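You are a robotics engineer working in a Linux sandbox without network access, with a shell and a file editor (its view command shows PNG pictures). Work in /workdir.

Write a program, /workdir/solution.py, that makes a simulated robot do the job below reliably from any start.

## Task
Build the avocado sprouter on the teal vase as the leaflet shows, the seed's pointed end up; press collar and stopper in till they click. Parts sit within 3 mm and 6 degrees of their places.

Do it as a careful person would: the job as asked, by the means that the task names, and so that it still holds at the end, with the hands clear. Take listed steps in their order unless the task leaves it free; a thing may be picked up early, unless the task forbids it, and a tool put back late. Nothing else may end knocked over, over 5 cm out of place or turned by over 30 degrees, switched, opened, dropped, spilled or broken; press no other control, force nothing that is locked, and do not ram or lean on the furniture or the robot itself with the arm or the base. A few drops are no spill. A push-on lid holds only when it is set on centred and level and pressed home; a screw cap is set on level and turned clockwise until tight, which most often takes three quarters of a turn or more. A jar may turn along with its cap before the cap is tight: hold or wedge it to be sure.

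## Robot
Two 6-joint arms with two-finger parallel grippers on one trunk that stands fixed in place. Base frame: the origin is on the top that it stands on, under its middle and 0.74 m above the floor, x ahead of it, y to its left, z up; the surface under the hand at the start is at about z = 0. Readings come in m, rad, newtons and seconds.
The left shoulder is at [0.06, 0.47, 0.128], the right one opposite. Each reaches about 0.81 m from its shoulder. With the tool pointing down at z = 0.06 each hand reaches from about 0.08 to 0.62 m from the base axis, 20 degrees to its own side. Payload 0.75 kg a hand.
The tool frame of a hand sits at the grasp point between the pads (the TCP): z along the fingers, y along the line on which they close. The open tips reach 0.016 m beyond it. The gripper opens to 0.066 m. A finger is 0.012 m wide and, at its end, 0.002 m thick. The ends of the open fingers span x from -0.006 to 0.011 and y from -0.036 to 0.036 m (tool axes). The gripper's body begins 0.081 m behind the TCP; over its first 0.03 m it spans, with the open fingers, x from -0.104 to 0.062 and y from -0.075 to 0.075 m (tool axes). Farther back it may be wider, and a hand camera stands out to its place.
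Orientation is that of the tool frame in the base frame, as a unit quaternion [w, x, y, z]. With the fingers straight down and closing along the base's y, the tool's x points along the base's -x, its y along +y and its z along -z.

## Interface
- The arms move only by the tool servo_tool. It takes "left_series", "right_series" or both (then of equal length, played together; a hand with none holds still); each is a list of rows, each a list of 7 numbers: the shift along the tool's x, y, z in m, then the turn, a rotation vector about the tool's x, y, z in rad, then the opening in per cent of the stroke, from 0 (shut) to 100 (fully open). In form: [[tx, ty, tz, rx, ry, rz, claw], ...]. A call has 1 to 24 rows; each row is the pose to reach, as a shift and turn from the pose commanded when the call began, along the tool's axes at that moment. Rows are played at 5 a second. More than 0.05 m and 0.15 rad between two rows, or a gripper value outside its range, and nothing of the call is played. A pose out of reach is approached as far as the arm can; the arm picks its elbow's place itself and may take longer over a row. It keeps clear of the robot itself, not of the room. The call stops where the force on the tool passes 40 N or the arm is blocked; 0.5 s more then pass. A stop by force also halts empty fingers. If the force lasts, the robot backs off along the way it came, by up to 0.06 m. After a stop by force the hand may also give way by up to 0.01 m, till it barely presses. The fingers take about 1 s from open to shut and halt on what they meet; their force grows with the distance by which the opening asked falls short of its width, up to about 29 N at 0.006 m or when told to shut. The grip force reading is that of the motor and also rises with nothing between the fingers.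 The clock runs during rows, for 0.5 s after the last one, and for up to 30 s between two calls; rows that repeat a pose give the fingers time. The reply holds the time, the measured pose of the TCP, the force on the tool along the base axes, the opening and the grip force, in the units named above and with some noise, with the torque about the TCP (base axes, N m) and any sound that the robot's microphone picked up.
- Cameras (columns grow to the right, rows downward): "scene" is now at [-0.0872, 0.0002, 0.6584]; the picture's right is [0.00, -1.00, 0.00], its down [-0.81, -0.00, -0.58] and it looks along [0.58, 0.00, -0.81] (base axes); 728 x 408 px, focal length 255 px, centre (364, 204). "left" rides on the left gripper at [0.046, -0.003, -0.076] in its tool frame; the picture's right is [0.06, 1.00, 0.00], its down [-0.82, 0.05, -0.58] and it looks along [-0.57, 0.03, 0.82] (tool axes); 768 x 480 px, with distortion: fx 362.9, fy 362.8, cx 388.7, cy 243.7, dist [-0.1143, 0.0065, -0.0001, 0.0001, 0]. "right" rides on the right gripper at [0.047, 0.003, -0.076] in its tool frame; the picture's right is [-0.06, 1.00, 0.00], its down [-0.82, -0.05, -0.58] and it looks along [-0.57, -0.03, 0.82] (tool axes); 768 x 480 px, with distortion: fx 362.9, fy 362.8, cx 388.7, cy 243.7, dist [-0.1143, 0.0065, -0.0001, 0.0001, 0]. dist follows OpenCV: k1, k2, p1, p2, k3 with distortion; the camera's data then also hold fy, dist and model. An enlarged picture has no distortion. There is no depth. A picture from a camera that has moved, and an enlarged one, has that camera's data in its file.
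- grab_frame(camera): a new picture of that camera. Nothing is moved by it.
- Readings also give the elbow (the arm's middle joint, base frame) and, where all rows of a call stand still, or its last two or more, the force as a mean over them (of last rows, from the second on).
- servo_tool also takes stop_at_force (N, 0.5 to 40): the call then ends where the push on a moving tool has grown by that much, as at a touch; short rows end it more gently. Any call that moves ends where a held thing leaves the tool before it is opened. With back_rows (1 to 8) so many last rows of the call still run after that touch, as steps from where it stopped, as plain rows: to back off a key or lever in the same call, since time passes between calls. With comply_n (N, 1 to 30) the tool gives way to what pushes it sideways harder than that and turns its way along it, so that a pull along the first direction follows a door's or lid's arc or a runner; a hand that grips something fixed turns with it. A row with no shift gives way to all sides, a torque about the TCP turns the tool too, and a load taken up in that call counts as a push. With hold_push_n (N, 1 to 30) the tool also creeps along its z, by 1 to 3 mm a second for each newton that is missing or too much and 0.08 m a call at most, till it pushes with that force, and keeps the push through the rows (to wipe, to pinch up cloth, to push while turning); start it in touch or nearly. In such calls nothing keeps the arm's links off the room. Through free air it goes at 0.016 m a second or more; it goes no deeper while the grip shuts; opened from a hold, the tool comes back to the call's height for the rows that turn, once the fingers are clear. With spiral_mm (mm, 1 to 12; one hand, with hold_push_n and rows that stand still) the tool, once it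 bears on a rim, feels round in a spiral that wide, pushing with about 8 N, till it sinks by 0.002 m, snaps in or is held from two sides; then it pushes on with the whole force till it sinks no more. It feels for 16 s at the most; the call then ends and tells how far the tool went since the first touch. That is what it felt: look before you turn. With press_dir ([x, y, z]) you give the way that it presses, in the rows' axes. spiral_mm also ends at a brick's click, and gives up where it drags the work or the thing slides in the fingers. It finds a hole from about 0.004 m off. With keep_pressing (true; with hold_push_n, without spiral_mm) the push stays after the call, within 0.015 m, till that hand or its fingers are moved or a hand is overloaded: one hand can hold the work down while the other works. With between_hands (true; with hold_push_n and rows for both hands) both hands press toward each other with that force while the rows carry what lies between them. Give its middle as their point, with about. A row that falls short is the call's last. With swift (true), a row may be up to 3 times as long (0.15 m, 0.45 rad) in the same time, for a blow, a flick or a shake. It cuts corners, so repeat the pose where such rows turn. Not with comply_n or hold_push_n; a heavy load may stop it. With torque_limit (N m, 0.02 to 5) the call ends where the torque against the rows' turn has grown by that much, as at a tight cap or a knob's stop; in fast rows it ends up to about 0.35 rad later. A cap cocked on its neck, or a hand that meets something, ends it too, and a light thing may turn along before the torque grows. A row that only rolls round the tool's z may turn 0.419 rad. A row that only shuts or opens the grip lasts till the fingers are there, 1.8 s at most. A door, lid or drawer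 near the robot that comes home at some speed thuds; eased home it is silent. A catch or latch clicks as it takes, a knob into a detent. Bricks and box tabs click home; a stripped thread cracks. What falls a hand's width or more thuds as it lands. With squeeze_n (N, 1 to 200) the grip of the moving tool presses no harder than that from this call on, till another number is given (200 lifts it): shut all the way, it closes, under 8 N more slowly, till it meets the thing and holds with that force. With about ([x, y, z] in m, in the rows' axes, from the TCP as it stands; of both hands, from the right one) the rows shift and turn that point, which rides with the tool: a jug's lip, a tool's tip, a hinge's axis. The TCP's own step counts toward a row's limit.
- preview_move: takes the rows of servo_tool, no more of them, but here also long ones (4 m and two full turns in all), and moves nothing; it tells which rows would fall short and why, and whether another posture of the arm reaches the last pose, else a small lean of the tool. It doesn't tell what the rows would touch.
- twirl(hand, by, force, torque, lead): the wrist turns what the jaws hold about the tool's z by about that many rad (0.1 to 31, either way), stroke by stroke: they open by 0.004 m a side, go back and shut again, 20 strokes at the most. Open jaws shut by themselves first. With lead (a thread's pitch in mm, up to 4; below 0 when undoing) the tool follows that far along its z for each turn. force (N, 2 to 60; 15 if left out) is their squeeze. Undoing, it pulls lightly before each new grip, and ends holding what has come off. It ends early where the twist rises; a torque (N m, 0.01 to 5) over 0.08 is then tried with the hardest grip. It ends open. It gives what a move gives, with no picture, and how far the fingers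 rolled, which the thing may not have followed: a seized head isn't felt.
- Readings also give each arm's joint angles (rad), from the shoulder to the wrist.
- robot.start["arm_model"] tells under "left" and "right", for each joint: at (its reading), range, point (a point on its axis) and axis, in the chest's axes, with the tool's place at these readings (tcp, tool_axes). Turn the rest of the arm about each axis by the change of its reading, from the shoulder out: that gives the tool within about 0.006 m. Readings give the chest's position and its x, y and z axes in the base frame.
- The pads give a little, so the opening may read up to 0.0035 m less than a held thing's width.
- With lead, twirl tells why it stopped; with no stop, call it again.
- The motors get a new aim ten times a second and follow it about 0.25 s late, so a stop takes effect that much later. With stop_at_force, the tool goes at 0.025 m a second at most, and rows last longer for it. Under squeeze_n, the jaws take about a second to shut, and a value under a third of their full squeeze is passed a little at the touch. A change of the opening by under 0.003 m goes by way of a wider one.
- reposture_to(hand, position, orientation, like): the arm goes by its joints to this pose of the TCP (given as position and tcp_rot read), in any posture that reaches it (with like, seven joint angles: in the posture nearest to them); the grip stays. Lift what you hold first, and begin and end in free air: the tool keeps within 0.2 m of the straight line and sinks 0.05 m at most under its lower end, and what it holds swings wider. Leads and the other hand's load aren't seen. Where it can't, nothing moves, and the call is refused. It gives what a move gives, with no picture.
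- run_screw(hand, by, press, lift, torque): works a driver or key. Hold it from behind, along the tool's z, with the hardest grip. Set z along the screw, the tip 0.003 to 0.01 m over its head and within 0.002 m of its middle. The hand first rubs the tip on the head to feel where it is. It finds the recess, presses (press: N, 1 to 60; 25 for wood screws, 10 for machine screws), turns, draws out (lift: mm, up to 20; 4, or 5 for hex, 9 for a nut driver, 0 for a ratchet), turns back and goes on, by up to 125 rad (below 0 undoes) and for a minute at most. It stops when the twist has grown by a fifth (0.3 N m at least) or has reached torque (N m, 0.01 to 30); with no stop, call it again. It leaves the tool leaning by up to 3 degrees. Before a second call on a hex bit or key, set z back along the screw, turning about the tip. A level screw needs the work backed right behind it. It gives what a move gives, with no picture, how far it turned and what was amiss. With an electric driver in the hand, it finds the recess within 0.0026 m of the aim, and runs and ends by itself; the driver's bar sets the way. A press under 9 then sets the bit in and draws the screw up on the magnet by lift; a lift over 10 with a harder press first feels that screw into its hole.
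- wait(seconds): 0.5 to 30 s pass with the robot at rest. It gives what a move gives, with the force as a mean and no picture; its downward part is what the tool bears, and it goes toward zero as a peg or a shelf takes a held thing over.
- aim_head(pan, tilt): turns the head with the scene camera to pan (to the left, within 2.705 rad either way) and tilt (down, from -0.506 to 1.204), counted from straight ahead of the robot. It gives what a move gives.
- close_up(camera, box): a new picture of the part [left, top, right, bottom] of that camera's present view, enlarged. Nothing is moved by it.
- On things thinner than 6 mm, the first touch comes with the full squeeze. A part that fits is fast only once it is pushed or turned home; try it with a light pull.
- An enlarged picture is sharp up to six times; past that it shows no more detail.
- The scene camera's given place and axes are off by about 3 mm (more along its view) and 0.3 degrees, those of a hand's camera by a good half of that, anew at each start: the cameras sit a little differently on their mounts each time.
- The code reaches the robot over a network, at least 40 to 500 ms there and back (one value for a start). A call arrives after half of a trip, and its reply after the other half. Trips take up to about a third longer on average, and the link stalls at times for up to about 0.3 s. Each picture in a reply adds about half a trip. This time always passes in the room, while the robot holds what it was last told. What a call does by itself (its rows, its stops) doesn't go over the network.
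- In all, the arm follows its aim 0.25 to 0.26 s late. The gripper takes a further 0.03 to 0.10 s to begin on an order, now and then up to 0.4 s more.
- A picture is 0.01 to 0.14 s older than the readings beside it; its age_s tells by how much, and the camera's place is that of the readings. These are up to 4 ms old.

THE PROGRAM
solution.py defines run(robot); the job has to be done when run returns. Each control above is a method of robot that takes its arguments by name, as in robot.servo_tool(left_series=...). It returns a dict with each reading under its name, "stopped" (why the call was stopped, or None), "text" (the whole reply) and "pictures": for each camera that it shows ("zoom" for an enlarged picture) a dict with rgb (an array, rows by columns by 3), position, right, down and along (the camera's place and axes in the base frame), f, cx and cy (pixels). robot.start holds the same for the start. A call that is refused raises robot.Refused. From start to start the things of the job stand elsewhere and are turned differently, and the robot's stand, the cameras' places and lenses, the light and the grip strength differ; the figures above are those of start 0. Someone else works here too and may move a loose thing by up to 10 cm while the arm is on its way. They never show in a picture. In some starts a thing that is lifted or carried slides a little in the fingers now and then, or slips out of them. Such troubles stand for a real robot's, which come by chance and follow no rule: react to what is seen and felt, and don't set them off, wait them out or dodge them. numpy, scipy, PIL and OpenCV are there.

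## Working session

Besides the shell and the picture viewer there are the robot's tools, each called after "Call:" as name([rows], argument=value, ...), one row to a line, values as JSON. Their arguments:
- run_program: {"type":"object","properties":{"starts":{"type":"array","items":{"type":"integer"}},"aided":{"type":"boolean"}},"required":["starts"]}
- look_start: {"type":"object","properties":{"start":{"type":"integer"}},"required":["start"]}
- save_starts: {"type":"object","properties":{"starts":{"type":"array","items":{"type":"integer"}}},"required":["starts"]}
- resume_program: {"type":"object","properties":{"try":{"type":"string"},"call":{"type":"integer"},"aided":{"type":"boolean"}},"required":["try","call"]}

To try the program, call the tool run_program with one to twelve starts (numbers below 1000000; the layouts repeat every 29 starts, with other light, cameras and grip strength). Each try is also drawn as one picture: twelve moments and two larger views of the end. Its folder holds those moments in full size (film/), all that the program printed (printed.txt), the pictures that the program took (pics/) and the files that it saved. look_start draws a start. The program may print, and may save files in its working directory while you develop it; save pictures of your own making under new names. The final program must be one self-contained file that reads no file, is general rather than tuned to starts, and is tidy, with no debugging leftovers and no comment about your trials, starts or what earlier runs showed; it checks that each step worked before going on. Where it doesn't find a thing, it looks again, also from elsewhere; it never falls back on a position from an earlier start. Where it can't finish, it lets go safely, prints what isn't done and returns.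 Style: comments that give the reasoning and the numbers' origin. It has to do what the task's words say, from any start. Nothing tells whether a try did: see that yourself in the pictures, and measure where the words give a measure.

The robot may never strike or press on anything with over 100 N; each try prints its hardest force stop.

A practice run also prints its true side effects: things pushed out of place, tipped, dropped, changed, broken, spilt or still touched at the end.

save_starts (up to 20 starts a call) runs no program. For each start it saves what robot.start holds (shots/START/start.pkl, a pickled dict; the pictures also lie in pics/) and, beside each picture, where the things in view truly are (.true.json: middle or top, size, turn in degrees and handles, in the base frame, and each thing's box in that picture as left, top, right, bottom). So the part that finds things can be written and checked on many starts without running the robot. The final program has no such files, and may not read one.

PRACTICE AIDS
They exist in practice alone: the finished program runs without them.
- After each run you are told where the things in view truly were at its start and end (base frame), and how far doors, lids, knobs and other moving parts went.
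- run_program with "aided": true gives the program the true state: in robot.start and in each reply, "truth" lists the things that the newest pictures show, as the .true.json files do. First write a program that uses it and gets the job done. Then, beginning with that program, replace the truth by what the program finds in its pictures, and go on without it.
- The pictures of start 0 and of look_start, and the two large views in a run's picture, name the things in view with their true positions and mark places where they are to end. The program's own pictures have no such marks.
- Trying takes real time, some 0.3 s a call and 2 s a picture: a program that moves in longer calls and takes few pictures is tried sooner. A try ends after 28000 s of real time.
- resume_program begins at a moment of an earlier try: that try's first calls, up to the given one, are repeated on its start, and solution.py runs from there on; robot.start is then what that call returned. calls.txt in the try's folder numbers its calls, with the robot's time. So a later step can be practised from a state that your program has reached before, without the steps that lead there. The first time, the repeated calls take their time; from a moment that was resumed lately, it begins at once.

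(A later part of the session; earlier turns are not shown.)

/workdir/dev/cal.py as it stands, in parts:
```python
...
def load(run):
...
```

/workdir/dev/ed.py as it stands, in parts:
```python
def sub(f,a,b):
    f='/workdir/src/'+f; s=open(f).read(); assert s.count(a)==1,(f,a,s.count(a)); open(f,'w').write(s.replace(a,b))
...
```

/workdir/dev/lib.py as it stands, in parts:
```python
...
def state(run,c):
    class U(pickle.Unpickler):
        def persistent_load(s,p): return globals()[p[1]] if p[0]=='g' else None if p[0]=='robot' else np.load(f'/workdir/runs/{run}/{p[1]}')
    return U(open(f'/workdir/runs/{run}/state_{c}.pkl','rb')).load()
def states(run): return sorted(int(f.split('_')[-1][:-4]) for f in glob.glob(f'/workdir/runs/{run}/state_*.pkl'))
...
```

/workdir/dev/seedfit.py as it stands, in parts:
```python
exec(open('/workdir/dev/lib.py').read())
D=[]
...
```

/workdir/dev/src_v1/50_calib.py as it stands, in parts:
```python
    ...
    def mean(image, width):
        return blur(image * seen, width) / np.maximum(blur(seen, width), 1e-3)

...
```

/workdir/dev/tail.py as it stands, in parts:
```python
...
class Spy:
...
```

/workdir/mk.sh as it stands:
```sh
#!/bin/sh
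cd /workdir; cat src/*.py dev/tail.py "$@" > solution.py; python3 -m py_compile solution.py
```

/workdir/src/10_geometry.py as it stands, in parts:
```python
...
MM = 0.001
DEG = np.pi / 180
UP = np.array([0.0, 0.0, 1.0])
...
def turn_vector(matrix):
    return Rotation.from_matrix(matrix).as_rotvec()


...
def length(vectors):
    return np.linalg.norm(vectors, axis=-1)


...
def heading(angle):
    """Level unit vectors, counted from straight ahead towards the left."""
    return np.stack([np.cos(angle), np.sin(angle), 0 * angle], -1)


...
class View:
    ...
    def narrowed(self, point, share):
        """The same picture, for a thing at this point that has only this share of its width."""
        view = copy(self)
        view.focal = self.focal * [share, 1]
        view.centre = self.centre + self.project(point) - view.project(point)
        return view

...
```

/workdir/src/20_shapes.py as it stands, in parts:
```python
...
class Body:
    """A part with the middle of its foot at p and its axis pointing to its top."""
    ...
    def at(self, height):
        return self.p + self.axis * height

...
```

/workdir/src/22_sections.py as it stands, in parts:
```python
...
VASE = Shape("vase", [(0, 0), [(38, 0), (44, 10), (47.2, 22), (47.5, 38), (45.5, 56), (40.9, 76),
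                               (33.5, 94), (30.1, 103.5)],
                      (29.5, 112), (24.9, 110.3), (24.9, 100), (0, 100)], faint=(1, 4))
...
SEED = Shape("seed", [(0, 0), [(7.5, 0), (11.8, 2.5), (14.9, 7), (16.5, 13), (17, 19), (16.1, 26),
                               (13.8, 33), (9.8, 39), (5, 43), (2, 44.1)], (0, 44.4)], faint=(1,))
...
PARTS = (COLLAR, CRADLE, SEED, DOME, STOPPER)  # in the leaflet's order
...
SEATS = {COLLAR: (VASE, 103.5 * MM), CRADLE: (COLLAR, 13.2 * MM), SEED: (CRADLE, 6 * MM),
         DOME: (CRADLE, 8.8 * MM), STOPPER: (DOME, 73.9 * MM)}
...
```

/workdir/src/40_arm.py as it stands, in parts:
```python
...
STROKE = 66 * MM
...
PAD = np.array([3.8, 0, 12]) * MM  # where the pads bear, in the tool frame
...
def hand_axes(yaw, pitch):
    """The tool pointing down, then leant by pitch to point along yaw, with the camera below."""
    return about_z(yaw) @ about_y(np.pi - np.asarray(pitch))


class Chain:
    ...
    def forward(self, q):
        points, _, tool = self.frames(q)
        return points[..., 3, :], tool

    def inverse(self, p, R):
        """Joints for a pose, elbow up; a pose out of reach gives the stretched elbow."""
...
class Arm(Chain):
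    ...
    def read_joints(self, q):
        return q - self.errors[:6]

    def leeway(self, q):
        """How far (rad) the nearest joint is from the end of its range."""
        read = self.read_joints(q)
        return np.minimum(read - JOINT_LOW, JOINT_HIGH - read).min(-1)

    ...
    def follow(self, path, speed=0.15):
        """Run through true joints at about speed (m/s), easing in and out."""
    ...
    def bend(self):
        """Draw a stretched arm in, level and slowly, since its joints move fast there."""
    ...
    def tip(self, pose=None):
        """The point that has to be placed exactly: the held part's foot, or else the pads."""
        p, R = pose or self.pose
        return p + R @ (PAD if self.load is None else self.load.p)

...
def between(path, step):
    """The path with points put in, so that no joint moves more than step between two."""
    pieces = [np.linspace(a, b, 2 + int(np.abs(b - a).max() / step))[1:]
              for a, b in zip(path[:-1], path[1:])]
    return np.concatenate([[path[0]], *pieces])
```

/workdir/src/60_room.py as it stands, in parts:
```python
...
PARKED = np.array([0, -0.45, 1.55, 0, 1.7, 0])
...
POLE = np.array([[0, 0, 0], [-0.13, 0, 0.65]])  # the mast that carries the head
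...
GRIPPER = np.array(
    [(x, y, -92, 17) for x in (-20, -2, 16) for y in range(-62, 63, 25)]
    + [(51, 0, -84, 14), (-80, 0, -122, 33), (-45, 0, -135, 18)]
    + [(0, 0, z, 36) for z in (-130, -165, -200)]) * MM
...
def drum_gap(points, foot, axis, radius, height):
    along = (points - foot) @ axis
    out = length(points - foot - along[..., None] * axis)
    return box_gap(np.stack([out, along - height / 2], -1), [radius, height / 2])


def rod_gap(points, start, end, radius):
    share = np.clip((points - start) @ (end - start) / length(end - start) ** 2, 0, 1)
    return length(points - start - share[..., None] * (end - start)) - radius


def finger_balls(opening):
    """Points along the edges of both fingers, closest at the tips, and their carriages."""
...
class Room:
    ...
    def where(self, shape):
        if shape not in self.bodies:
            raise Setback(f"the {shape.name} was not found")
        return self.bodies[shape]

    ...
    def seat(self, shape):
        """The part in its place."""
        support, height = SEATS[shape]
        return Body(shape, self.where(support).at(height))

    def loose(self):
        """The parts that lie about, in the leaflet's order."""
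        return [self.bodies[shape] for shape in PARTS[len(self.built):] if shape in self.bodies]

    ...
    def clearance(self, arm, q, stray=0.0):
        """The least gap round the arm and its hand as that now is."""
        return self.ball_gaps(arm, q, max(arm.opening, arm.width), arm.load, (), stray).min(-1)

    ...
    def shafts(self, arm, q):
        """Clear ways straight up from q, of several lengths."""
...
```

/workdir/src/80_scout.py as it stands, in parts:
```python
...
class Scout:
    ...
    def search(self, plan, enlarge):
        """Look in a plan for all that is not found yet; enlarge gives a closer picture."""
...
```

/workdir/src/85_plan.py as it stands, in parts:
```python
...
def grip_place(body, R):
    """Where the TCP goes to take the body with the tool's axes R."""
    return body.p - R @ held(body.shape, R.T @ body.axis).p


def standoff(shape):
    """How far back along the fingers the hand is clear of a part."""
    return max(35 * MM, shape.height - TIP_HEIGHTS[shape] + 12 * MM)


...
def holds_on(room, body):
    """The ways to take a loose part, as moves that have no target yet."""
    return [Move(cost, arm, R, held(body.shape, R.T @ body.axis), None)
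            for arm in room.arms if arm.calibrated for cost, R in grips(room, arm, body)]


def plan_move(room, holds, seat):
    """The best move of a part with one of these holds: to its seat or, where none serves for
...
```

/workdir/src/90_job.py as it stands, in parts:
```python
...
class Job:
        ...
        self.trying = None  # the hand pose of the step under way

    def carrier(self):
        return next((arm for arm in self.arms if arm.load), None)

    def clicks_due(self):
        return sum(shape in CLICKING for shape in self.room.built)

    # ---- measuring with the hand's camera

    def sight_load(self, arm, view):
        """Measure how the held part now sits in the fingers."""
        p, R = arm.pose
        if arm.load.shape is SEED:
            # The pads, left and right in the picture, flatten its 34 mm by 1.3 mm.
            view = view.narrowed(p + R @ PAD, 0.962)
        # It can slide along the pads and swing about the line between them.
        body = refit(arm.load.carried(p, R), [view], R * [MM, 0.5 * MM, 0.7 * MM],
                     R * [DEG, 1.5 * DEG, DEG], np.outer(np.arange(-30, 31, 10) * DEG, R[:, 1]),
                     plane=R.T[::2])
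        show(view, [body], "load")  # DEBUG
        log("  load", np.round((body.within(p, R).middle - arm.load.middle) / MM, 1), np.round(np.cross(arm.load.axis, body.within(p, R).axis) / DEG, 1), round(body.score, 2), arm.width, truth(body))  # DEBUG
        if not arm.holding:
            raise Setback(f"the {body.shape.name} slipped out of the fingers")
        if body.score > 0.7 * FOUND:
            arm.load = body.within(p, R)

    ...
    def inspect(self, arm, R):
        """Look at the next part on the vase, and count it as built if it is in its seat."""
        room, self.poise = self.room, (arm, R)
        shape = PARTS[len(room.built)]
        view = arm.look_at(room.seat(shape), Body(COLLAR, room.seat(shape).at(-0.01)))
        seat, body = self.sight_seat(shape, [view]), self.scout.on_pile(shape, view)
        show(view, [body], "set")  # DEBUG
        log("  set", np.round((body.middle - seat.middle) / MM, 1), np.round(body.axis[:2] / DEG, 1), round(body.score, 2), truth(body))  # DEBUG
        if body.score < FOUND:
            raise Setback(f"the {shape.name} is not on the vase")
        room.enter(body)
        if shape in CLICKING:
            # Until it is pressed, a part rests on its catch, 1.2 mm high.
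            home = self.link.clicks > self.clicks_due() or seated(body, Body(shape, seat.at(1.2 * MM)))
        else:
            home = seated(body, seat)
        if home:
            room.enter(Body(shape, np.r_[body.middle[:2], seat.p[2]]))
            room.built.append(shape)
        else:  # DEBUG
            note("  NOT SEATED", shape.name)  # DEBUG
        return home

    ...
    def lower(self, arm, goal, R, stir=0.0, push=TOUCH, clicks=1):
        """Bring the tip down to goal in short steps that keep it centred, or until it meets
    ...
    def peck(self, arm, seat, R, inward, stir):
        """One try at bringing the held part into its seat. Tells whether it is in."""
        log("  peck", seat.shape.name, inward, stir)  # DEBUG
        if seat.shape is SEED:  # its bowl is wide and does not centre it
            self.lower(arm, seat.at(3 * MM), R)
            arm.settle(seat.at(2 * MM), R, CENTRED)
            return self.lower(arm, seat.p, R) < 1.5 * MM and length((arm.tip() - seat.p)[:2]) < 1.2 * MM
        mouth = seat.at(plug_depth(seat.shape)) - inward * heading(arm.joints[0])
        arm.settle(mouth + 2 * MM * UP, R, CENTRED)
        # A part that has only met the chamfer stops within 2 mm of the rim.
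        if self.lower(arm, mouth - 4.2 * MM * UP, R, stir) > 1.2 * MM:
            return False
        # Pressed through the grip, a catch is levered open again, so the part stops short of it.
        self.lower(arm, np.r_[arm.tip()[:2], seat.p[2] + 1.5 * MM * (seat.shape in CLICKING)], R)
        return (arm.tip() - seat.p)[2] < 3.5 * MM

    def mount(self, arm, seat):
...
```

```bash
cd /workdir && cat > /tmp/e1.py <<'EOF'
import sys; sys.path.insert(0,'/workdir/dev')
from ed import *
sub('90_job.py',"""flatten its 34 mm by 1.3 mm.
            view = view.narrowed(p + R @ PAD, 0.962)""","""flatten its 34 mm by 1.4 mm.
            view = view.narrowed(p + R @ PAD, 0.958)""")
sub('60_room.py','''        support, height = SEATS[shape]
        return Body(shape, self.where(support).at(height))
''','''        support, height = SEATS[shape]
        p = self.where(support).at(height)
        if shape is SEED:  # it has room to make up for half the play of the parts below it
            p[:2] = (p[:2] + self.where(VASE).p[:2]) / 2
        return Body(shape, p)
''')
sub('90_job.py','''        if self.lower(arm, mouth - 4.2 * MM * UP, R, stir) > 1.2 * MM:
            return False
''','''        left = self.lower(arm, mouth - 4.2 * MM * UP, R, stir)
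        if left > 1.2 * MM or self.clicked():
            return self.clicked()
''')
sub('90_job.py','''        return (arm.tip() - seat.p)[2] < 3.5 * MM
''','''        return self.clicked() or (arm.tip() - seat.p)[2] < 3.5 * MM
''')
sub('90_job.py','''    # ---- measuring with the hand's camera
''','''    def clicked(self):
        """Whether the catch of the part that is being mounted has already taken."""
        return self.link.clicks > self.clicks_due()

    # ---- measuring with the hand's camera
''')
sub('90_job.py',"home = self.link.clicks > self.clicks_due() or seated","home = self.clicked() or seated")
EOF
python3 /tmp/e1.py && ./mk.sh
```

```text
(no output)
```

Call:
run_program(starts=[87,88,89,100,103,106])

```text
start 87: the program ran to its end; ended at 695 s after 306 calls; force stops 0; side effects: none; picture: runs/041_start87/film.png
truly, at the start (base frame, m): sprouting vase middle [0.332, 0.074, 0.056], turned 119.0 degrees; seed cradle middle [0.438, -0.219, 0.01], turned 23.0 degrees; avocado seed middle [0.149, -0.231, 0.022], turned 28.0 degrees; glass dome middle [0.244, -0.322, 0.042], turned -26.0 degrees; cork collar middle [0.215, 0.005, 0.011], turned 158.0 degrees; vent stopper middle [0.2, -0.082, 0.013], turned -94.0 degrees; sprouter parts tray middle [0.322, -0.17, 0.007], turned -90.0 degrees; sprouter leaflet middle [0.592, -0.034, 0.133], turned -86.0 degrees
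truly, at the end (base frame, m): sprouting vase middle [0.332, 0.075, 0.056], turned 119.0 degrees; seed cradle middle [0.331, 0.076, 0.126], turned 82.0 degrees; avocado seed middle [0.332, 0.077, 0.145], turned 88.0 degrees; glass dome middle [0.331, 0.077, 0.167], turned 49.0 degrees; cork collar middle [0.332, 0.075, 0.115], turned 172.0 degrees; vent stopper middle [0.331, 0.077, 0.211], turned -109.0 degrees
[43] collar left 0.65 pitch 10 [0.334 0.071 0.104]
[73] press
[82]    heard snap stopped None
[86] cradle right 1.09 pitch 26 [0.333 0.071 0.118]
[90] Setback: the cradle is no longer where it was
[103] cradle right 1.06 pitch 25 [0.331 0.071 0.117]
[140] seed right 1.31 pitch 24 [0.332 0.071 0.123]
[178] dome right 1.68 pitch 3 [ 0.12 -0.06  0.  ]
[204] dome left 0.32 pitch 17 [0.331 0.071 0.125]
[238] stopper right 4.46 pitch -41 [0.24 0.   0.  ]
[267] stopper left 0.77 pitch 10 [0.333 0.071 0.2  ]
[300]    heard snap stopped None
The sprouter is built.

start 88: the program ran to its end; ended at 682 s after 347 calls; force stops 0; side effects: none; picture: runs/041_start88/film.png
truly, at the start (base frame, m): sprouting vase middle [0.326, 0.101, 0.056], turned -81.0 degrees; seed cradle middle [0.053, -0.306, 0.01], turned 24.0 degrees; avocado seed middle [0.348, -0.016, 0.022], turned -75.0 degrees; glass dome middle [0.242, -0.289, 0.047], turned 102.0 degrees; cork collar middle [0.239, -0.134, 0.016], turned 167.0 degrees; vent stopper middle [0.411, -0.236, 0.012], turned 45.0 degrees; sprouter parts tray middle [0.272, -0.22, 0.007], turned -90.0 degrees; sprouter leaflet middle [0.55, -0.024, 0.133], turned -89.0 degrees
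truly, at the end (base frame, m): sprouting vase middle [0.327, 0.101, 0.056], turned -82.0 degrees; seed cradle middle [0.327, 0.101, 0.126], turned 143.0 degrees; avocado seed middle [0.328, 0.1, 0.145], turned -89.0 degrees; glass dome middle [0.327, 0.102, 0.167], turned 162.0 degrees; cork collar middle [0.327, 0.101, 0.115], turned -178.0 degrees; vent stopper middle [0.327, 0.102, 0.211], turned 120.0 degrees; sprouter parts tray middle [0.272, -0.22, 0.007], turned -90.0 degrees
[43] collar left 0.94 pitch 25 [0.329 0.101 0.104]
[73] press
[82]    heard snap stopped None
[86] cradle right 2.4 pitch -12 [ 0.12 -0.06  0.  ]
[91] Setback: the cradle is no longer where it was
[105] cradle right 2.06 pitch 25 [0.327 0.1   0.117]
[131] cradle left 0.6 pitch 10 [0.327 0.1   0.117]
[167] seed left 0.7 pitch 9 [0.33  0.1   0.122]
[208] dome right 1.64 pitch 3 [ 0.12 -0.06  0.  ]
[234] dome left 0.32 pitch 17 [0.331 0.1   0.125]
[271] stopper right 2.04 pitch 3 [ 0.12 -0.06  0.  ]
[299] stopper left 0.7 pitch 16 [0.331 0.101 0.199]
[331] press
[341]    heard snap, pop stopped None
[343]    heard snap stopped None
The sprouter is built.

start 89: the program ran to its end; ended at 418 s after 234 calls; force stops 0; side effects: none; picture: runs/041_start89/film.png
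truly, at the start (base frame, m): sprouting vase middle [0.204, 0.077, 0.056], turned 73.0 degrees; seed cradle middle [0.184, -0.033, 0.01], turned -63.0 degrees; avocado seed middle [0.417, -0.289, 0.022], turned 138.0 degrees; glass dome middle [0.246, -0.398, 0.042], turned 156.0 degrees; cork collar middle [0.257, -0.22, 0.016], turned 124.0 degrees; vent stopper middle [0.101, -0.18, 0.012], turned -116.0 degrees; sprouter parts tray middle [0.222, -0.22, 0.007], turned -90.0 degrees; sprouter leaflet middle [0.504, 0.031, 0.133], turned -93.0 degrees
truly, at the end (base frame, m): sprouting vase middle [0.204, 0.077, 0.056], turned 74.0 degrees; seed cradle middle [0.204, 0.077, 0.126], turned -79.0 degrees; avocado seed middle [0.205, 0.078, 0.145], turned -178.0 degrees; glass dome middle [0.204, 0.076, 0.167], turned 126.0 degrees; cork collar middle [0.204, 0.077, 0.115], turned 168.0 degrees; vent stopper middle [0.204, 0.076, 0.211], turned -118.0 degrees
[43] collar right 0.92 pitch 17 [0.206 0.075 0.104]
[70]    heard snap stopped None
[76] cradle left 0.69 pitch 9 [0.207 0.076 0.117]
[113] seed right 0.83 pitch 18 [0.208 0.076 0.123]
[153] dome right 1.05 pitch 25 [0.207 0.077 0.126]
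[184] stopper left 1.11 pitch 25 [0.207 0.075 0.2  ]
[222] press
[231]    heard snap stopped None
The sprouter is built.

start 100: the program ran to its end; ended at 991 s after 456 calls; force stops 0; side effects: none; picture: runs/041_start100/film.png
truly, at the start (base frame, m): sprouting vase middle [0.165, 0.163, 0.056], turned -160.0 degrees; seed cradle middle [0.331, 0.018, 0.01], turned -96.0 degrees; avocado seed middle [0.329, -0.231, 0.022], turned 5.0 degrees; glass dome middle [0.075, -0.257, 0.042], turned -131.0 degrees; cork collar middle [0.22, -0.21, 0.016], turned 101.0 degrees; vent stopper middle [-0.023, -0.08, 0.012], turned -138.0 degrees; sprouter leaflet middle [0.498, 0.064, 0.133], turned -86.0 degrees; sprouter parts tray middle [0.222, -0.17, 0.007], turned -90.0 degrees
truly, at the end (base frame, m): sprouting vase middle [0.166, 0.163, 0.056], turned -160.0 degrees; seed cradle middle [0.166, 0.163, 0.126], turned -113.0 degrees; avocado seed middle [0.168, 0.163, 0.145], turned 64.0 degrees; glass dome middle [0.167, 0.164, 0.167], turned -177.0 degrees; cork collar middle [0.166, 0.163, 0.115], turned 128.0 degrees; vent stopper middle [0.167, 0.164, 0.211], turned -124.0 degrees
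[44] collar right 2.05 pitch 10 [0.12 0.   0.  ]
[69] collar left 0.64 pitch 10 [0.164 0.16  0.104]
[76] Setback: the collar is no longer where it was
[91] collar left 0.64 pitch 10 [0.164 0.16  0.104]
[121] press
[129]    heard snap stopped None
[133] cradle left 0.62 pitch 10 [0.167 0.161 0.117]
[170]   peck failed cradle [ 1.2 -1.1  8.5]
[179]   peck failed cradle [ 0.3 -0.   8.6]
[200] seed right 1.98 pitch 2 [0.12 0.   0.  ]
[224] seed left 0.58 pitch 10 [0.167 0.161 0.123]
[257] dome right 1.78 pitch -5 [0.12 0.   0.  ]
[257] Setback: no clear way for the right arm
[267] dome right 1.81 pitch -5 [0.12 0.   0.  ]
[267] Setback: no clear way for the right arm
[277] dome right 1.83 pitch -5 [0.12 0.   0.  ]
[277] Setback: no clear way for the right arm
[287] dome right 1.93 pitch -5 [0.12 0.   0.  ]
[287] Setback: no clear way for the right arm
[297] dome right 2.04 pitch 10 [0.12 0.   0.  ]
[297] Setback: no clear way for the right arm
[307] dome right 2.05 pitch 10 [0.12 0.   0.  ]
[307] Setback: no clear way for the right arm
[317] dome right 2.05 pitch -13 [0.12 0.   0.  ]
[347] dome left 0.27 pitch 10 [0.164 0.16  0.126]
[377] stopper right 2.83 pitch -12 [0.12 0.   0.  ]
[377] Setback: no clear way for the right arm
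[386] stopper right 2.86 pitch 25 [0.3  0.04 0.  ]
[386] Setback: no clear way for the right arm
[395] stopper right 3.21 pitch 32 [0.3  0.04 0.  ]
[423] stopper left 0.7 pitch 10 [0.166 0.161 0.199]
[451]    heard snap stopped None
The sprouter is built.

start 103: the program ran to its end; ended at 493 s after 276 calls; force stops 0; side effects: none; picture: runs/041_start103/film.png
truly, at the start (base frame, m): sprouting vase middle [0.166, 0.046, 0.056], turned -44.0 degrees; seed cradle middle [0.261, -0.251, 0.015], turned 45.0 degrees; avocado seed middle [0.358, -0.26, 0.022], turned -91.0 degrees; glass dome middle [0.173, -0.381, 0.042], turned 75.0 degrees; cork collar middle [0.073, -0.167, 0.011], turned -3.0 degrees; vent stopper middle [0.037, -0.234, 0.012], turned -9.0 degrees; sprouter parts tray middle [0.222, -0.22, 0.007], turned -90.0 degrees; sprouter leaflet middle [0.501, -0.075, 0.133], turned -94.0 degrees
truly, at the end (base frame, m): sprouting vase middle [0.166, 0.046, 0.056], turned -44.0 degrees; seed cradle middle [0.166, 0.045, 0.126], turned 74.0 degrees; avocado seed middle [0.166, 0.047, 0.145], turned -46.0 degrees; glass dome middle [0.173, -0.381, 0.042], turned 75.0 degrees; cork collar middle [0.166, 0.046, 0.115], turned -17.0 degrees; vent stopper middle [0.037, -0.234, 0.012], turned -9.0 degrees; sprouter parts tray middle [0.222, -0.22, 0.007], turned -90.0 degrees; sprouter leaflet middle [0.501, -0.075, 0.133], turned -94.0 degrees
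[44] collar right 0.78 pitch 10 [0.16  0.045 0.104]
[81] press
[90]    heard snap stopped None
[95] cradle right 0.73 pitch 10 [0.161 0.046 0.117]
[130] seed right 0.7 pitch 9 [0.161 0.046 0.122]
[165] dome right 1.01 pitch 17 [0.161 0.045 0.125]
[173] ["right hand out of reach, approached as far as the arm can: row 3 (row 3: the arm would meet the robot's body; short by 0.003 m and 0.0 rad)"]
[173] Setback: the right arm was stopped: out of reach
[185] dome right 1.32 pitch 10 [0.159 0.045 0.126]
[194] ["right hand out of reach, approached as far as the arm can: row 4 (row 4: the arm would meet the robot's body; short by 0.004 m and 0.0 rad)"]
[194] Setback: the right arm was stopped: out of reach
[206] dome right 1.53 pitch 17 [0.159 0.045 0.126]
[214] ["right hand out of reach, approached as far as the arm can: row 3 (row 3: the arm would meet the robot's body; short by 0.007 m and 0.0 rad)"]
[214] Setback: the right arm was stopped: out of reach
[226] dome right 1.72 pitch 17 [0.159 0.045 0.126]
[234] ["right hand out of reach, approached as far as the arm can: row 4 (row 4: the arm would meet the robot's body; short by 0.007 m and 0.0 rad)"]
[234] Setback: the right arm was stopped: out of reach
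[246] dome right 2.02 pitch 10 [0.159 0.045 0.126]
[255] ["right hand out of reach, approached as far as the arm can: row 4 (row 4: the arm would meet the robot's body; short by 0.006 m and 0.0 rad)"]
[255] Setback: the right arm was stopped: out of reach
[267] dome right 2.06 pitch 25 [0.159 0.045 0.126]
[276] ["right hand out of reach, approached as far as the arm can: row 9 (row 9: the arm would meet the robot's body; short by 0.003 m and 0.0 rad)"]
[276] Setback: the right arm was stopped: out of reach
[276] Setback: no clear way for the right arm
[276] Setback: no clear way for the right arm
[276] Setback: no clear way for the right arm
[276] Setback: no clear way for the right arm
[276] Setback: no clear way for the right arm
[276] Setback: no clear way for the right arm
Not done: the dome is not in its place; the stopper is not in its place; last setback: no clear way for the right arm

start 106: the program ran to its end; ended at 530 s after 276 calls; force stops 0; side effects: none; picture: runs/041_start106/film.png
truly, at the start (base frame, m): sprouting vase middle [0.208, 0.058, 0.056], turned -178.0 degrees; seed cradle middle [0.3, -0.342, 0.01], turned -123.0 degrees; avocado seed middle [0.394, -0.308, 0.022], turned 164.0 degrees; glass dome middle [0.376, 0.127, 0.042], turned 157.0 degrees; cork collar middle [0.277, -0.099, 0.016], turned -167.0 degrees; vent stopper middle [0.159, -0.335, 0.012], turned -10.0 degrees; sprouter parts tray middle [0.272, -0.17, 0.007], turned -90.0 degrees; sprouter leaflet middle [0.533, -0.086, 0.133], turned -91.0 degrees
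truly, at the end (base frame, m): sprouting vase middle [0.208, 0.058, 0.056], turned -178.0 degrees; seed cradle middle [0.208, 0.058, 0.126], turned -80.0 degrees; avocado seed middle [0.208, 0.06, 0.145], turned -139.0 degrees; glass dome middle [0.207, 0.059, 0.167], turned 126.0 degrees; cork collar middle [0.208, 0.058, 0.115], turned -152.0 degrees; vent stopper middle [0.207, 0.059, 0.211], turned -27.0 degrees
[45] collar right 0.75 pitch 10 [0.207 0.058 0.104]
[73] press
[83]    heard snap stopped None
[88] cradle right 0.8 pitch 10 [0.209 0.059 0.118]
[123] seed right 0.74 pitch 17 [0.209 0.059 0.123]
[159] dome left 0.28 pitch 10 [0.209 0.059 0.126]
[191] stopper right 11.58 pitch -43 [ 0.126 -0.09   0.013]
[222] stopper right 4.53 pitch -35 [ 0.12 -0.08  0.  ]
[249] stopper left 0.69 pitch 17 [0.21  0.06  0.199]
[270]    heard pop stopped None
[271]    heard snap stopped None
[272]    heard snap stopped None
The sprouter is built.
```

View /workdir/runs/041_start103/film.png

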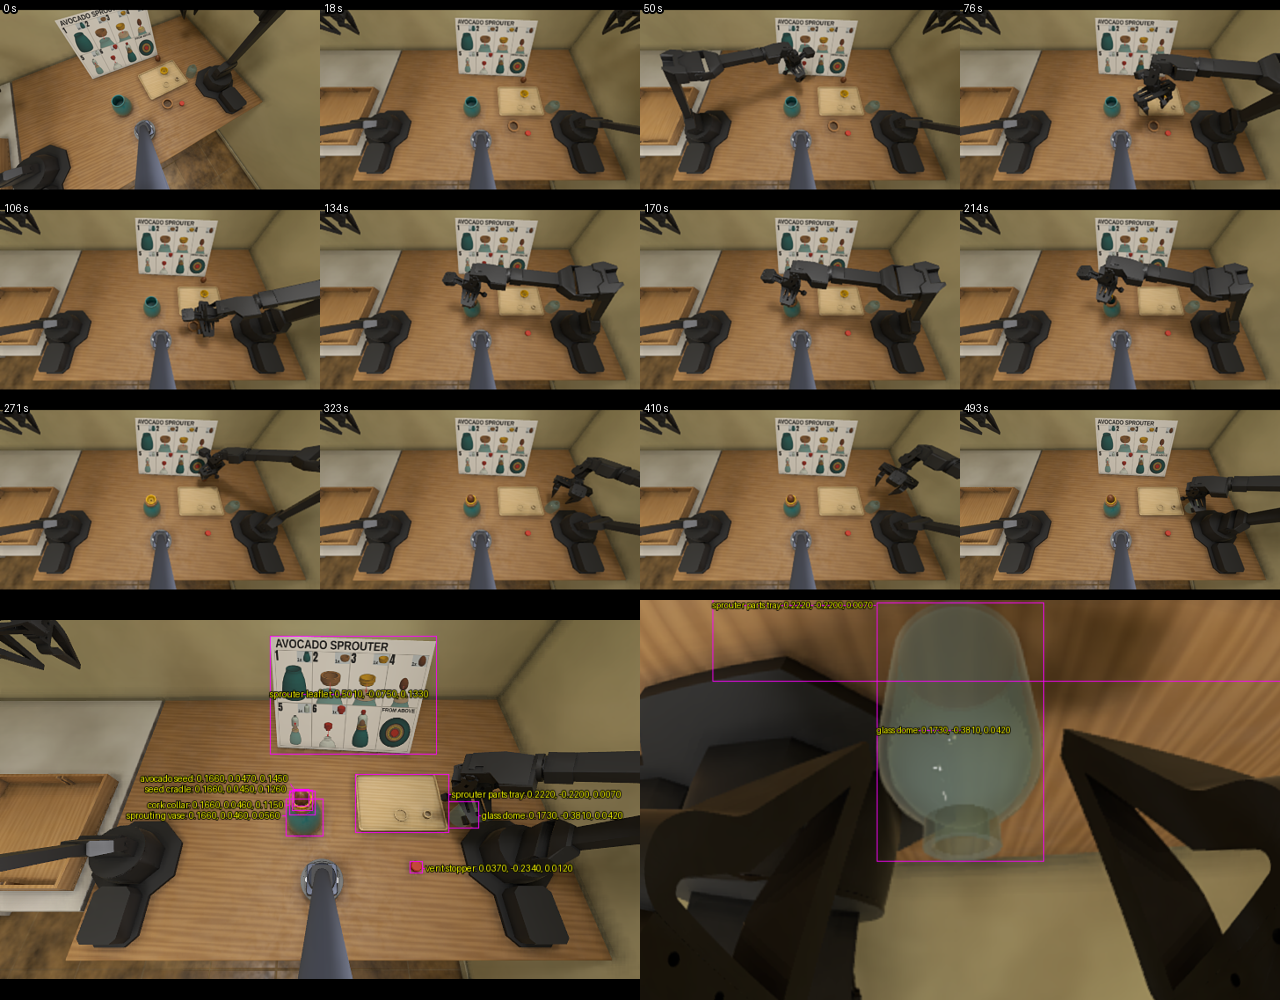

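```bash
cd /workdir && grep -a -n -A22 '^\[165\]' runs/041_start103/log.txt | cut -c1-200; grep -a -n -A26 '^\[267\]' runs/041_start103/log.txt | cut -c1-200; sed -n '166,176p' runs/041_start103/calls.txt | cut -c1-200
```

```text
269:[165] dome right 1.01 pitch 17 [0.161 0.045 0.125]
270-  route right 0.1 0.025 1 3 1
271-     creep [-0.4 -0.3  0.1]
272-  confirm vase zoom_on 0.72
273-  confirm dome zoom_on 0.61
274-  confirm stopper zoom_on 0.86
275-     creep [-0.2 -0.7 -0.1]
276-learn right 0.94 11 moved [ 0.2 -0.1  0.1] [0.04 0.06 0.01] rms 0.23 1.25
277-     creep [-0.2  0.2  0.2]
278-    dome [0.65, 0.13, 0.2, 0.15, 0.19, 0.64]
279-  standoff [-0.6 -0.   0.1] [ 0. -0.  1.] 0.65 | mine [ 168.9 -381.4   41.3] 0.1
280-[173] ["right hand out of reach, approached as far as the arm can: row 3 (row 3: the arm would meet the robot's body; short by 0.003 m and 0.0 rad)"]
281-[173] Setback: the right arm was stopped: out of reach
282-  route right 0.1 0.025 1 3 1
283-tray 0.074
284-  spot vase 0.38
285-    vase [0.67]
286-    vase [0.56]
287-  found vase [0.02 0.   1.  ] | mine [160.   45.4  55.9] 1.0
288-      refit 0.94 0.87
289-      refit 0.13 0.36
290-  perched? dome 0.21
291-  spot stopper 0.73
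429:[267] dome right 2.06 pitch 25 [0.159 0.045 0.126]
430-  route right 0 0.012 1 3 1
431-     creep [ 0.2 -0.5 -0. ]
432-  confirm vase zoom_on 0.71
433-  confirm dome look_at 0.54
434-  confirm stopper zoom_on 0.86
435-     creep [ 0.1 -0.3 -0.5]
436-learn right 0.97 19 moved [ 0.2 -0.1 -0. ] [-0.01  0.01 -0.01] rms 0.21 1.28
437-     creep [-0.2 -0.1  0.1]
438-    dome [0.7, 0.15, 0.19, 0.19, 0.21, 0.7]
439-  standoff [ 0.1 -0.3  0.2] [0. 0. 1.] 0.7 | mine [ 169.5 -381.5   41.5] 0.1
440-[276] ["right hand out of reach, approached as far as the arm can: row 9 (row 9: the arm would meet the robot's body; short by 0.003 m and 0.0 rad)"]
441-[276] Setback: the right arm was stopped: out of reach
442-[276] Setback: no clear way for the right arm
443-[276] Setback: no clear way for the right arm
444-[276] Setback: no clear way for the right arm
445-[276] Setback: no clear way for the right arm
446-[276] Setback: no clear way for the right arm
447-[276] Setback: no clear way for the right arm
166 313.6 s servo_tool
167 315.5 s servo_tool
168 315.6 s close_up
169 315.8 s grab_frame
170 318.1 s servo_tool
171 318.2 s grab_frame
172 320.7 s close_up
173 322.8 s servo_tool
174 328.3 s servo_tool
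175 330.2 s servo_tool
176 330.3 s close_up
```

```bash
cd /workdir && cat > dev/z1.py <<'EOF'

def run(robot):
    robot=Spy(robot); job=Job(robot); robot.job=job
    for arm in job.arms:
        arm.bend(); arm.follow([arm.joints + [0, -0.3, 0, 0, 0, 0], PARKED])
    arm=job.arms[1]; out=[]; first=True
    foot=arm.shoulder*[1,1,0]
    arm.follow([arm.inverse(foot+heading(0.7)*0.3+0.3*UP,hand_axes(0.7,0.2))])
    p0,R0=arm.nominal.forward(arm.aim)
    def prev(ps,R):
        rows=[[*map(float,R0.T@(p-p0)),*map(float,turn_vector(R0.T@R)),100] for p in ps]
        try: r=robot.r.preview_move(right_series=rows)
        except robot.Refused as e: return {'text':'REF '+str(e)}
        return {k:v for k,v in r.items() if k!='pictures'}
    for b in (0.7,1.6):
      for z in (0.025,0.055,0.11):
        for yaw in range(-150,151,30):
            for pitch in (-40,-20,0,20,40):
                R=hand_axes(b+yaw*DEG,pitch*DEG); rs=np.arange(0.30,0.065,-0.01)
                ps=foot+heading(b)*rs[:,None]+z*UP
                r=prev(ps,R)
                if first or len(out)%60==27: print(b,z,yaw,pitch,r); first=False
                out.append(('base',b,z,yaw,pitch,ps,R,r['text']))
    for b in (-1.6,-0.6,0.3):
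      for z in (0.025,0.08,0.2):
        for yaw in range(-60,241,30):
            for pitch in (-40,0,40):
                R=hand_axes(yaw*DEG,pitch*DEG); rs=np.arange(0.28,0.045,-0.01)
                ps=heading(b)*rs[:,None]+z*UP
                r=prev(ps,R)
                out.append(('mast',b,z,yaw,pitch,ps,R,r['text']))
    pickle.dump(out,open('prev.pkl','wb'))
EOF
./mk.sh dev/z1.py
```

```text
(no output)
```

Call:
run_program(starts=[16], aided=true)

```text
start 16: the program ran to its end; ended at 140 s after 630 calls; force stops 0; side effects: none; picture: runs/042_start16/film.png
truly, at the start (base frame, m): sprouting vase middle [0.166, 0.046, 0.056], turned -44.0 degrees; seed cradle middle [0.261, -0.251, 0.015], turned 45.0 degrees; avocado seed middle [0.358, -0.26, 0.022], turned -91.0 degrees; glass dome middle [0.173, -0.381, 0.042], turned 75.0 degrees; cork collar middle [0.073, -0.167, 0.011], turned -3.0 degrees; vent stopper middle [0.037, -0.234, 0.012], turned -9.0 degrees; sprouter parts tray middle [0.222, -0.22, 0.007], turned -90.0 degrees; sprouter leaflet middle [0.501, -0.075, 0.133], turned -94.0 degrees
truly, at the end (base frame, m): sprouting vase middle [0.166, 0.046, 0.056], turned -44.0 degrees; seed cradle middle [0.261, -0.251, 0.015], turned 45.0 degrees; avocado seed middle [0.358, -0.26, 0.022], turned -91.0 degrees; glass dome middle [0.173, -0.381, 0.042], turned 75.0 degrees; cork collar middle [0.073, -0.167, 0.011], turned -3.0 degrees; vent stopper middle [0.037, -0.234, 0.012], turned -9.0 degrees; sprouter parts tray middle [0.222, -0.22, 0.007], turned -90.0 degrees; sprouter leaflet middle [0.501, -0.075, 0.133], turned -94.0 degrees
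.044], 'yaw': -91.0, 'tilt': 0, 'foot_top_z': [0.0, 0.044]}, {'name': 'glass dome', 'centre': [0.173, -0.381, 0.042], 'size': [0.053, 0.053, 0.083], 'yaw': 75.0, 'tilt': 0, 'foot_top_z': [0.0, 0.083]}, {'name': 'cork collar', 'centre': [0.073, -0.167, 0.011], 'size': [0.057, 0.057, 0.022], 'yaw': -3.0, 'tilt': 0, 'foot_top_z': [0.0, 0.022]}, {'name': 'vent stopper', 'centre': [0.037, -0.234, 0.012], 'size': [0.026, 0.026, 0.023], 'yaw': -9.0, 'tilt': 0, 'foot_top_z': [0.0, 0.023]}, {'name': 'sprouter parts tray', 'centre': [0.222, -0.22, 0.007], 'size': [0.24, 0.18, 0.014], 'yaw': -90.0, 'tilt': 0, 'foot_top_z': [0.0, 0.015]}, {'name': 'sprouter leaflet', 'centre': [0.501, -0.075, 0.133], 'size': [0.42, 0.193, 0.265], 'yaw': -94.0, 'tilt': 0, 'foot_top_z': [0.0, 0.265]}]}
1.6 0.11 150 0 {'stopped': None, 'text': 'right hand would fall short: row 1, 2, 3, 4, 5, 6, 7, 8, 9, 10, 11, 12, 13, 14, 15, 16, 17, 18, 19, 20, 21, 22, 23, 24 (row 1: joint 6 at its end (1 is at the shoulder); short by 0.058 m and 0.489 rad; no clear posture reaches the last pose from here)', 'right hand would fall short': 'row 1, 2, 3, 4, 5, 6, 7, 8, 9, 10, 11, 12, 13, 14, 15, 16, 17, 18, 19, 20, 21, 22, 23, 24 (row 1: joint 6 at its end (1 is at the shoulder); short by 0.058 m and 0.489 rad; no clear posture reaches the last pose from here)', 'truth': [{'name': 'sprouting vase', 'centre': [0.166, 0.046, 0.056], 'size': [0.094, 0.094, 0.112], 'yaw': -44.0, 'tilt': 0, 'foot_top_z': [0.0, 0.112]}, {'name': 'seed cradle', 'centre': [0.261, -0.251, 0.015], 'size': [0.046, 0.046, 0.019], 'yaw': 45.0, 'tilt': 0, 'foot_top_z': [0.005, 0.024]}, {'name': 'avocado seed', 'centre': [0.358, -0.26, 0.022], 'size': [0.033, 0.033, 0.044], 'yaw': -91.0, 'tilt': 0, 'foot_top_z': [0.0, 0.044]}, {'name': 'glass dome',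 'centre': [0.173, -0.381, 0.042], 'size': [0.053, 0.053, 0.083], 'yaw': 75.0, 'tilt': 0, 'foot_top_z': [0.0, 0.083]}, {'name': 'cork collar', 'centre': [0.073, -0.167, 0.011], 'size': [0.057, 0.057, 0.022], 'yaw': -3.0, 'tilt': 0, 'foot_top_z': [0.0, 0.022]}, {'name': 'vent stopper', 'centre': [0.037, -0.234, 0.012], 'size': [0.026, 0.026, 0.023], 'yaw': -9.0, 'tilt': 0, 'foot_top_z': [0.0, 0.023]}, {'name': 'sprouter parts tray', 'centre': [0.222, -0.22, 0.007], 'size': [0.24, 0.18, 0.014], 'yaw': -90.0, 'tilt': 0, 'foot_top_z': [0.0, 0.015]}, {'name': 'sprouter leaflet', 'centre': [0.501, -0.075, 0.133], 'size': [0.42, 0.193, 0.265], 'yaw': -94.0, 'tilt': 0, 'foot_top_z': [0.0, 0.265]}]}
```

```bash
cd /workdir && cat > /tmp/a1.py <<'EOF'
import sys; sys.path.insert(0,'/workdir/dev')
from lib import *
import re
out=pickle.load(open('/workdir/runs/042_start16/prev.pkl','rb'))
print(Counter(re.sub(r'[\d.]+','',(re.search(r'\(row \d+: ([^;]*);',t[-1]) or [0,t[-1][:60]])[1]) for t in out))
tab={}
for kind,b,z,yaw,pitch,ps,R,t in out:
    m=re.search(r'\(row (\d+): ([^;]*);',t)
    foot=np.array([0.06,-0.47]) if kind=='base' else np.zeros(2)
    s='  ok ' if not m else f"{length(ps[int(m[1])-1][:2]-foot)*1000:4.0f}"+('B' if 'body' in m[2] else 'j' if 'joint' in m[2] else '?')
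    tab.setdefault((kind,b,z,pitch),[]).append(s)
for k,v in tab.items(): print(f'{str(k):28s}',' '.join(v))
EOF
python3 /tmp/a1.py
```

```text
Counter({"the arm would meet the robot's body": 485, 'joint  at its end ( is at the shoulder)': 64, 'every row is in reach': 43, 'the arm is stretched': 33, "the arm can't take that pose from this posture": 2})
('base', 0.7, 0.025, -40)     230B  200B  170B  150B  130B  110B  130B  140B  160B  200B  220B
('base', 0.7, 0.025, -20)     210B  180B  170B  160B  130B  110B  130B  160B  170B  180B  200B
('base', 0.7, 0.025, 0)       150B  170B  170B  170B  150B  120B  150B  170B  170B  170B  150B
('base', 0.7, 0.025, 20)      120B  160B  170B  180B  170B  190B  180B  180B  170B  160B  130B
('base', 0.7, 0.025, 40)      120B  140B  160B  200B  200B  210B  190B  200B  160B  150B  130B
('base', 0.7, 0.055, -40)     230B  180B  160B  150B  140B  120B  130B  150B  160B  180B  220B
('base', 0.7, 0.055, -20)     150B  170B  160B  150B  130B  110B  130B  150B  160B  170B  160B
('base', 0.7, 0.055, 0)       130B  160B  160B  160B  140B  110B  130B  160B  160B  160B  140B
('base', 0.7, 0.055, 20)      120B  150B  160B  170B  150B  130B  150B  170B  160B  150B  130B
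('base', 0.7, 0.055, 40)      130B  140B  160B  180B  180B  210B  190B  180B  160B  150B  130B
('base', 0.7, 0.11, -40)      140B  120B   90B  100B   80B   70B   80B  100B  100B  130B  140B
('base', 0.7, 0.11, -20)       90B   90B  100B  100B   80B   ok    80B   90B  100B  110B  100B
('base', 0.7, 0.11, 0)         70B   90B   90B   90B   80B   ok    80B   90B   90B   90B   70B
('base', 0.7, 0.11, 20)        80B   90B   90B  110B  100B   70B   90B   90B  100B   90B   70B
('base', 0.7, 0.11, 40)        80B   90B  100B  130B  140B  120B  140B  120B  100B  100B   80B
('base', 1.6, 0.025, -40)     230B  190B  160B  130B  120B  300B  300B  150B  170B  200B  300j
('base', 1.6, 0.025, -20)     210B  170B  160B  140B  120B  110B  130B  160B  170B  180B  300j
('base', 1.6, 0.025, 0)       150B  170B  160B  160B  140B  130B  150B  170B  160B  160B  300j
('base', 1.6, 0.025, 20)      130B  160B  170B  180B  180B  190B  170B  170B  160B  140B  300j
('base', 1.6, 0.025, 40)      130B  150B  170B  200B  190B  200B  200B  190B  160B  130B  300j
('base', 1.6, 0.055, -40)     230B  170B  150B  140B  120B  300B  300B  150B  160B  180B  300j
('base', 1.6, 0.055, -20)     160B  170B  150B  140B  120B  120B  130B  150B  160B  170B  300j
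('base', 1.6, 0.055, 0)       140B  160B  160B  150B  130B  120B  140B  160B  160B  150B  300j
('base', 1.6, 0.055, 20)      130B  150B  160B  170B  140B  140B  160B  170B  150B  140B  300j
('base', 1.6, 0.055, 40)      130B  150B  160B  180B  190B  200B  180B  170B  150B  130B  300j
('base', 1.6, 0.11, -40)      140B  120B  100B  100B   80B   70B   80B  100B  110B  130B  300j
('base', 1.6, 0.11, -20)       90B   90B  100B  100B   80B   70B   80B   90B  100B  110B  300j
('base', 1.6, 0.11, 0)         80B   90B   90B   90B   80B   ok    80B   90B   90B   90B  300j
('base', 1.6, 0.11, 20)        80B   90B  100B  110B  100B   70B   90B   90B  100B   90B  300j
('base', 1.6, 0.11, 40)        80B   90B  110B  130B  140B  120B  140B  120B  100B  100B  300j
('mast', -1.6, 0.025, -40)    280B  280B  100B  120B  150B  210B  140B  120B  100B   90B  280j
('mast', -1.6, 0.025, 0)       80B  100B  100B  100B   70B  130B  110B  100B  100B  100B  280j
('mast', -1.6, 0.025, 40)     140B  120B  100B   90B  280B  280B  280B  280B  100B  120B  280j
('mast', -1.6, 0.08, -40)     280B   70B   70B   90B  120B  180B  150B  110B   70B   70B  280j
('mast', -1.6, 0.08, 0)        70B   70B   90B   90B   60B  120B  120B   70B   90B   90B  280j
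('mast', -1.6, 0.08, 40)      150B  110B   80B   60B   50B   ok    50B   60B   70B  100B  280j
('mast', -1.6, 0.2, -40)       ok    ok    ok    50B  100B  170B  150B  110B   90B   60B  280j
('mast', -1.6, 0.2, 0)         ok    50B   ok    70B   70B   ok   110B   80B   ok    70B  280j
('mast', -1.6, 0.2, 40)       130B  100B   90B   60B   ok    ok    ok    ok    ok    50B  280j
('mast', -0.6, 0.025, -40)     70B   50B   70B   90B  100B  120B  160B  210B  130B  120B  280?
('mast', -0.6, 0.025, 0)       70B   80B   70B  100B  100B   90B   70B  110B   70B  100B  280j
('mast', -0.6, 0.025, 40)     120B  150B  120B  120B  280?   80B   60B   ok    70B   80B  280j
('mast', -0.6, 0.08, -40)      50B   ok    50B   70B   70B   90B  100B  180B  100B   90B  280j
('mast', -0.6, 0.08, 0)        ok    50B   50B   70B   70B   70B   ok   100B   70B   70B  280j
('mast', -0.6, 0.08, 40)       90B  130B   90B   90B   70B   60B   ok    ok    50B   60B  280j
('mast', -0.6, 0.2, -40)       ok    ok    ok    ok   270j  210j  110j  140B   70B   70B  280j
('mast', -0.6, 0.2, 0)         ok    ok    ok    ok    ok    ok    ok    60B   50B   ok   280j
('mast', -0.6, 0.2, 40)       110j   80B   70B   70B   ok    ok    ok    ok    ok    ok   280j
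('mast', 0.3, 0.025, -40)      90B   80B  280j  280j  280j  280j  280j  280j  190B  200B  280j
('mast', 0.3, 0.025, 0)        90B   90B   70B   70B   80B   90B   90B   80B  110B  110B  280j
('mast', 0.3, 0.025, 40)      280?  280j  150B  130B  130B  110B   90B   70B  280j  280?  280j
('mast', 0.3, 0.08, -40)       70B   60B  280?  280j  280j  280j  280j  280?  150B  170B  280j
('mast', 0.3, 0.08, 0)        280?  280?  280?  280?  280?  280?  280?  280?  280?  280?  280j
('mast', 0.3, 0.08, 40)       280?  280?  130B  110B  100B   80B   70B   60B  280?  280j  280j
('mast', 0.3, 0.2, -40)        ok   280?  280j  280j  280j  280j  280j  280?  120B  100B  280j
('mast', 0.3, 0.2, 0)         280?  280?  280?  280?  280?  280?  280?  280?  280?  280?  280?
('mast', 0.3, 0.2, 40)        280j  280?   90B   60B   60B   ok    ok   280?  280?  280j  280j
```

```bash
cd /workdir && cat > /tmp/a2.py <<'EOF'
import sys; sys.path.insert(0,'/workdir/dev')
from lib import *
import re
from scipy.optimize import minimize
out=pickle.load(open('/workdir/runs/042_start16/prev.pkl','rb'))
D={'base':[],'mast':[]}
for kind,b,z,yaw,pitch,ps,R,t in out:
    m=re.search(r'\(row (\d+): ([^;]*);',t)
    if m and 'body' in m[2] and int(m[1])>1:
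        i=int(m[1])-1; D[kind].append(((ps[i]+ps[i-1])/2,R,(b,z,yaw,pitch)))
balls=np.r_[finger_balls(STROKE),GRIPPER+[0,0,0,6*MM]]
for kind,foot in (('base',np.array([0.06,-0.47,0])),('mast',np.zeros(3))):
    P=np.array([p+balls[:,:3]@R.T for p,R,_ in D[kind]])
    def gap(x):
        g=drum_gap(P,foot-UP,UP,x[0]-x[3],1+x[1]-x[3])-x[3]
        g2=drum_gap(P,foot,UP,x[2],x[4]) if kind=='base' else rod_gap(P,*POLE,x[2])
        return (np.minimum(g,g2)-balls[:,3]*x[5]).min(1)
    best=None
    for x0 in ([0.12,0.08,0.08,0.02,0.15,1],[0.07,0.08,0.04,0.02,0.15,1],[0.1,0.1,0.05,0.05,0.2,.5]):
        r=minimize(lambda x:np.mean(gap(x)**2)*1e6,x0,method='Nelder-Mead',options=dict(maxiter=1500))
        if best is None or r.fun<best.fun: best=r
    g=gap(best.x)*1000; print(kind,np.round(best.x*1000),np.sqrt(best.fun),np.percentile(g,[0,2,10,50,90,98,100]))
    for i in np.argsort(-g)[:8]: print('   ',D[kind][i][2],round(g[i],1))
EOF
python3 /tmp/a2.py
```

```text
base [109.  95.  50. -15. 133. 589.] 5.177584499275914 [-18.67 -12.45  -5.89  -0.13   6.09  11.23  19.91]
    (0.7, 0.025, 120, -40) 19.9
    (1.6, 0.025, 120, -40) 19.9
    (0.7, 0.025, 60, 40) 17.1
    (1.6, 0.055, -120, 40) 11.2
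    (1.6, 0.025, -120, 40) 11.2
    (0.7, 0.025, 120, 40) 11.2
    (0.7, 0.055, 120, 40) 11.2
    (0.7, 0.025, 120, 20) 11.1
mast [   62.   310.    24.   361. -1883.   605.] 6.83444327833729 [-25.49 -11.55  -8.39  -0.94   9.22  12.95  17.41]
    (-1.6, 0.08, 30, 0) 17.4
    (-1.6, 0.2, 60, -40) 17.0
    (0.3, 0.025, 0, 40) 13.2
    (0.3, 0.025, 180, 0) 13.0
    (-1.6, 0.025, 90, 0) 12.9
    (-0.6, 0.08, 150, 0) 12.4
    (-1.6, 0.08, 60, -40) 12.1
    (0.3, 0.08, 0, 40) 11.8
```

```bash
cd /workdir && cat > /tmp/a3.py <<'EOF'
import sys; sys.path.insert(0,'/workdir/dev')
from lib import *
import lib
print(states('041_start100'))
for run,c in (('041_start100',257),('041_start100',377)):
    job=state(run,c); room=job.room; shape=PARTS[len(room.built)]
    for a in job.arms: a.read=a.read_joints(PARKED)
    body=room.where(shape); move=plan_move(room,holds_on(room,body),room.seat(shape)); arm=move.arm; R=move.R
    arm.opening=STROKE
    q=arm.inverse(grip_place(body,R)-R[:,2]*standoff(shape),R); print(shape.name,body.p,q,arm.leeway(q),room.clearance(arm,q)*1000)
    p,_=arm.forward(q); path=np.r_[[q],arm.inverse(p+np.outer(np.arange(1,26)*0.01,UP),R)]
    print(room.clearance(arm,path)*1000, arm.leeway(path)); print([len(s) for s in room.shafts(arm,q)], [len(s) for s in room.shafts(arm,arm.joints)])
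    path=between(np.array([PARKED,q]),0.03); print(np.round(room.clearance(arm,path)*1000))
job=state('041_start103',267); print(states('041_start103'))
EOF
python3 /tmp/a3.py
```

```text
[43, 66, 90, 109, 121, 131, 163, 173, 182, 198, 221, 242, 255, 266, 276, 286, 296, 306, 316, 344, 363, 375, 385, 394, 420, 443, 454]Traceback (most recent call last):
  File "/tmp/a3.py", line 6, in <module>
    job=state(run,c); room=job.room; shape=PARTS[len(room.built)]
  File "/workdir/dev/lib.py", line 27, in state
    return U(open(f'/workdir/runs/{run}/state_{c}.pkl','rb')).load()
             ~~~~^^^^^^^^^^^^^^^^^^^^^^^^^^^^^^^^^^^^^^^^^^^
FileNotFoundError: [Errno 2] No such file or directory: '/workdir/runs/041_start100/state_257.pkl'
```

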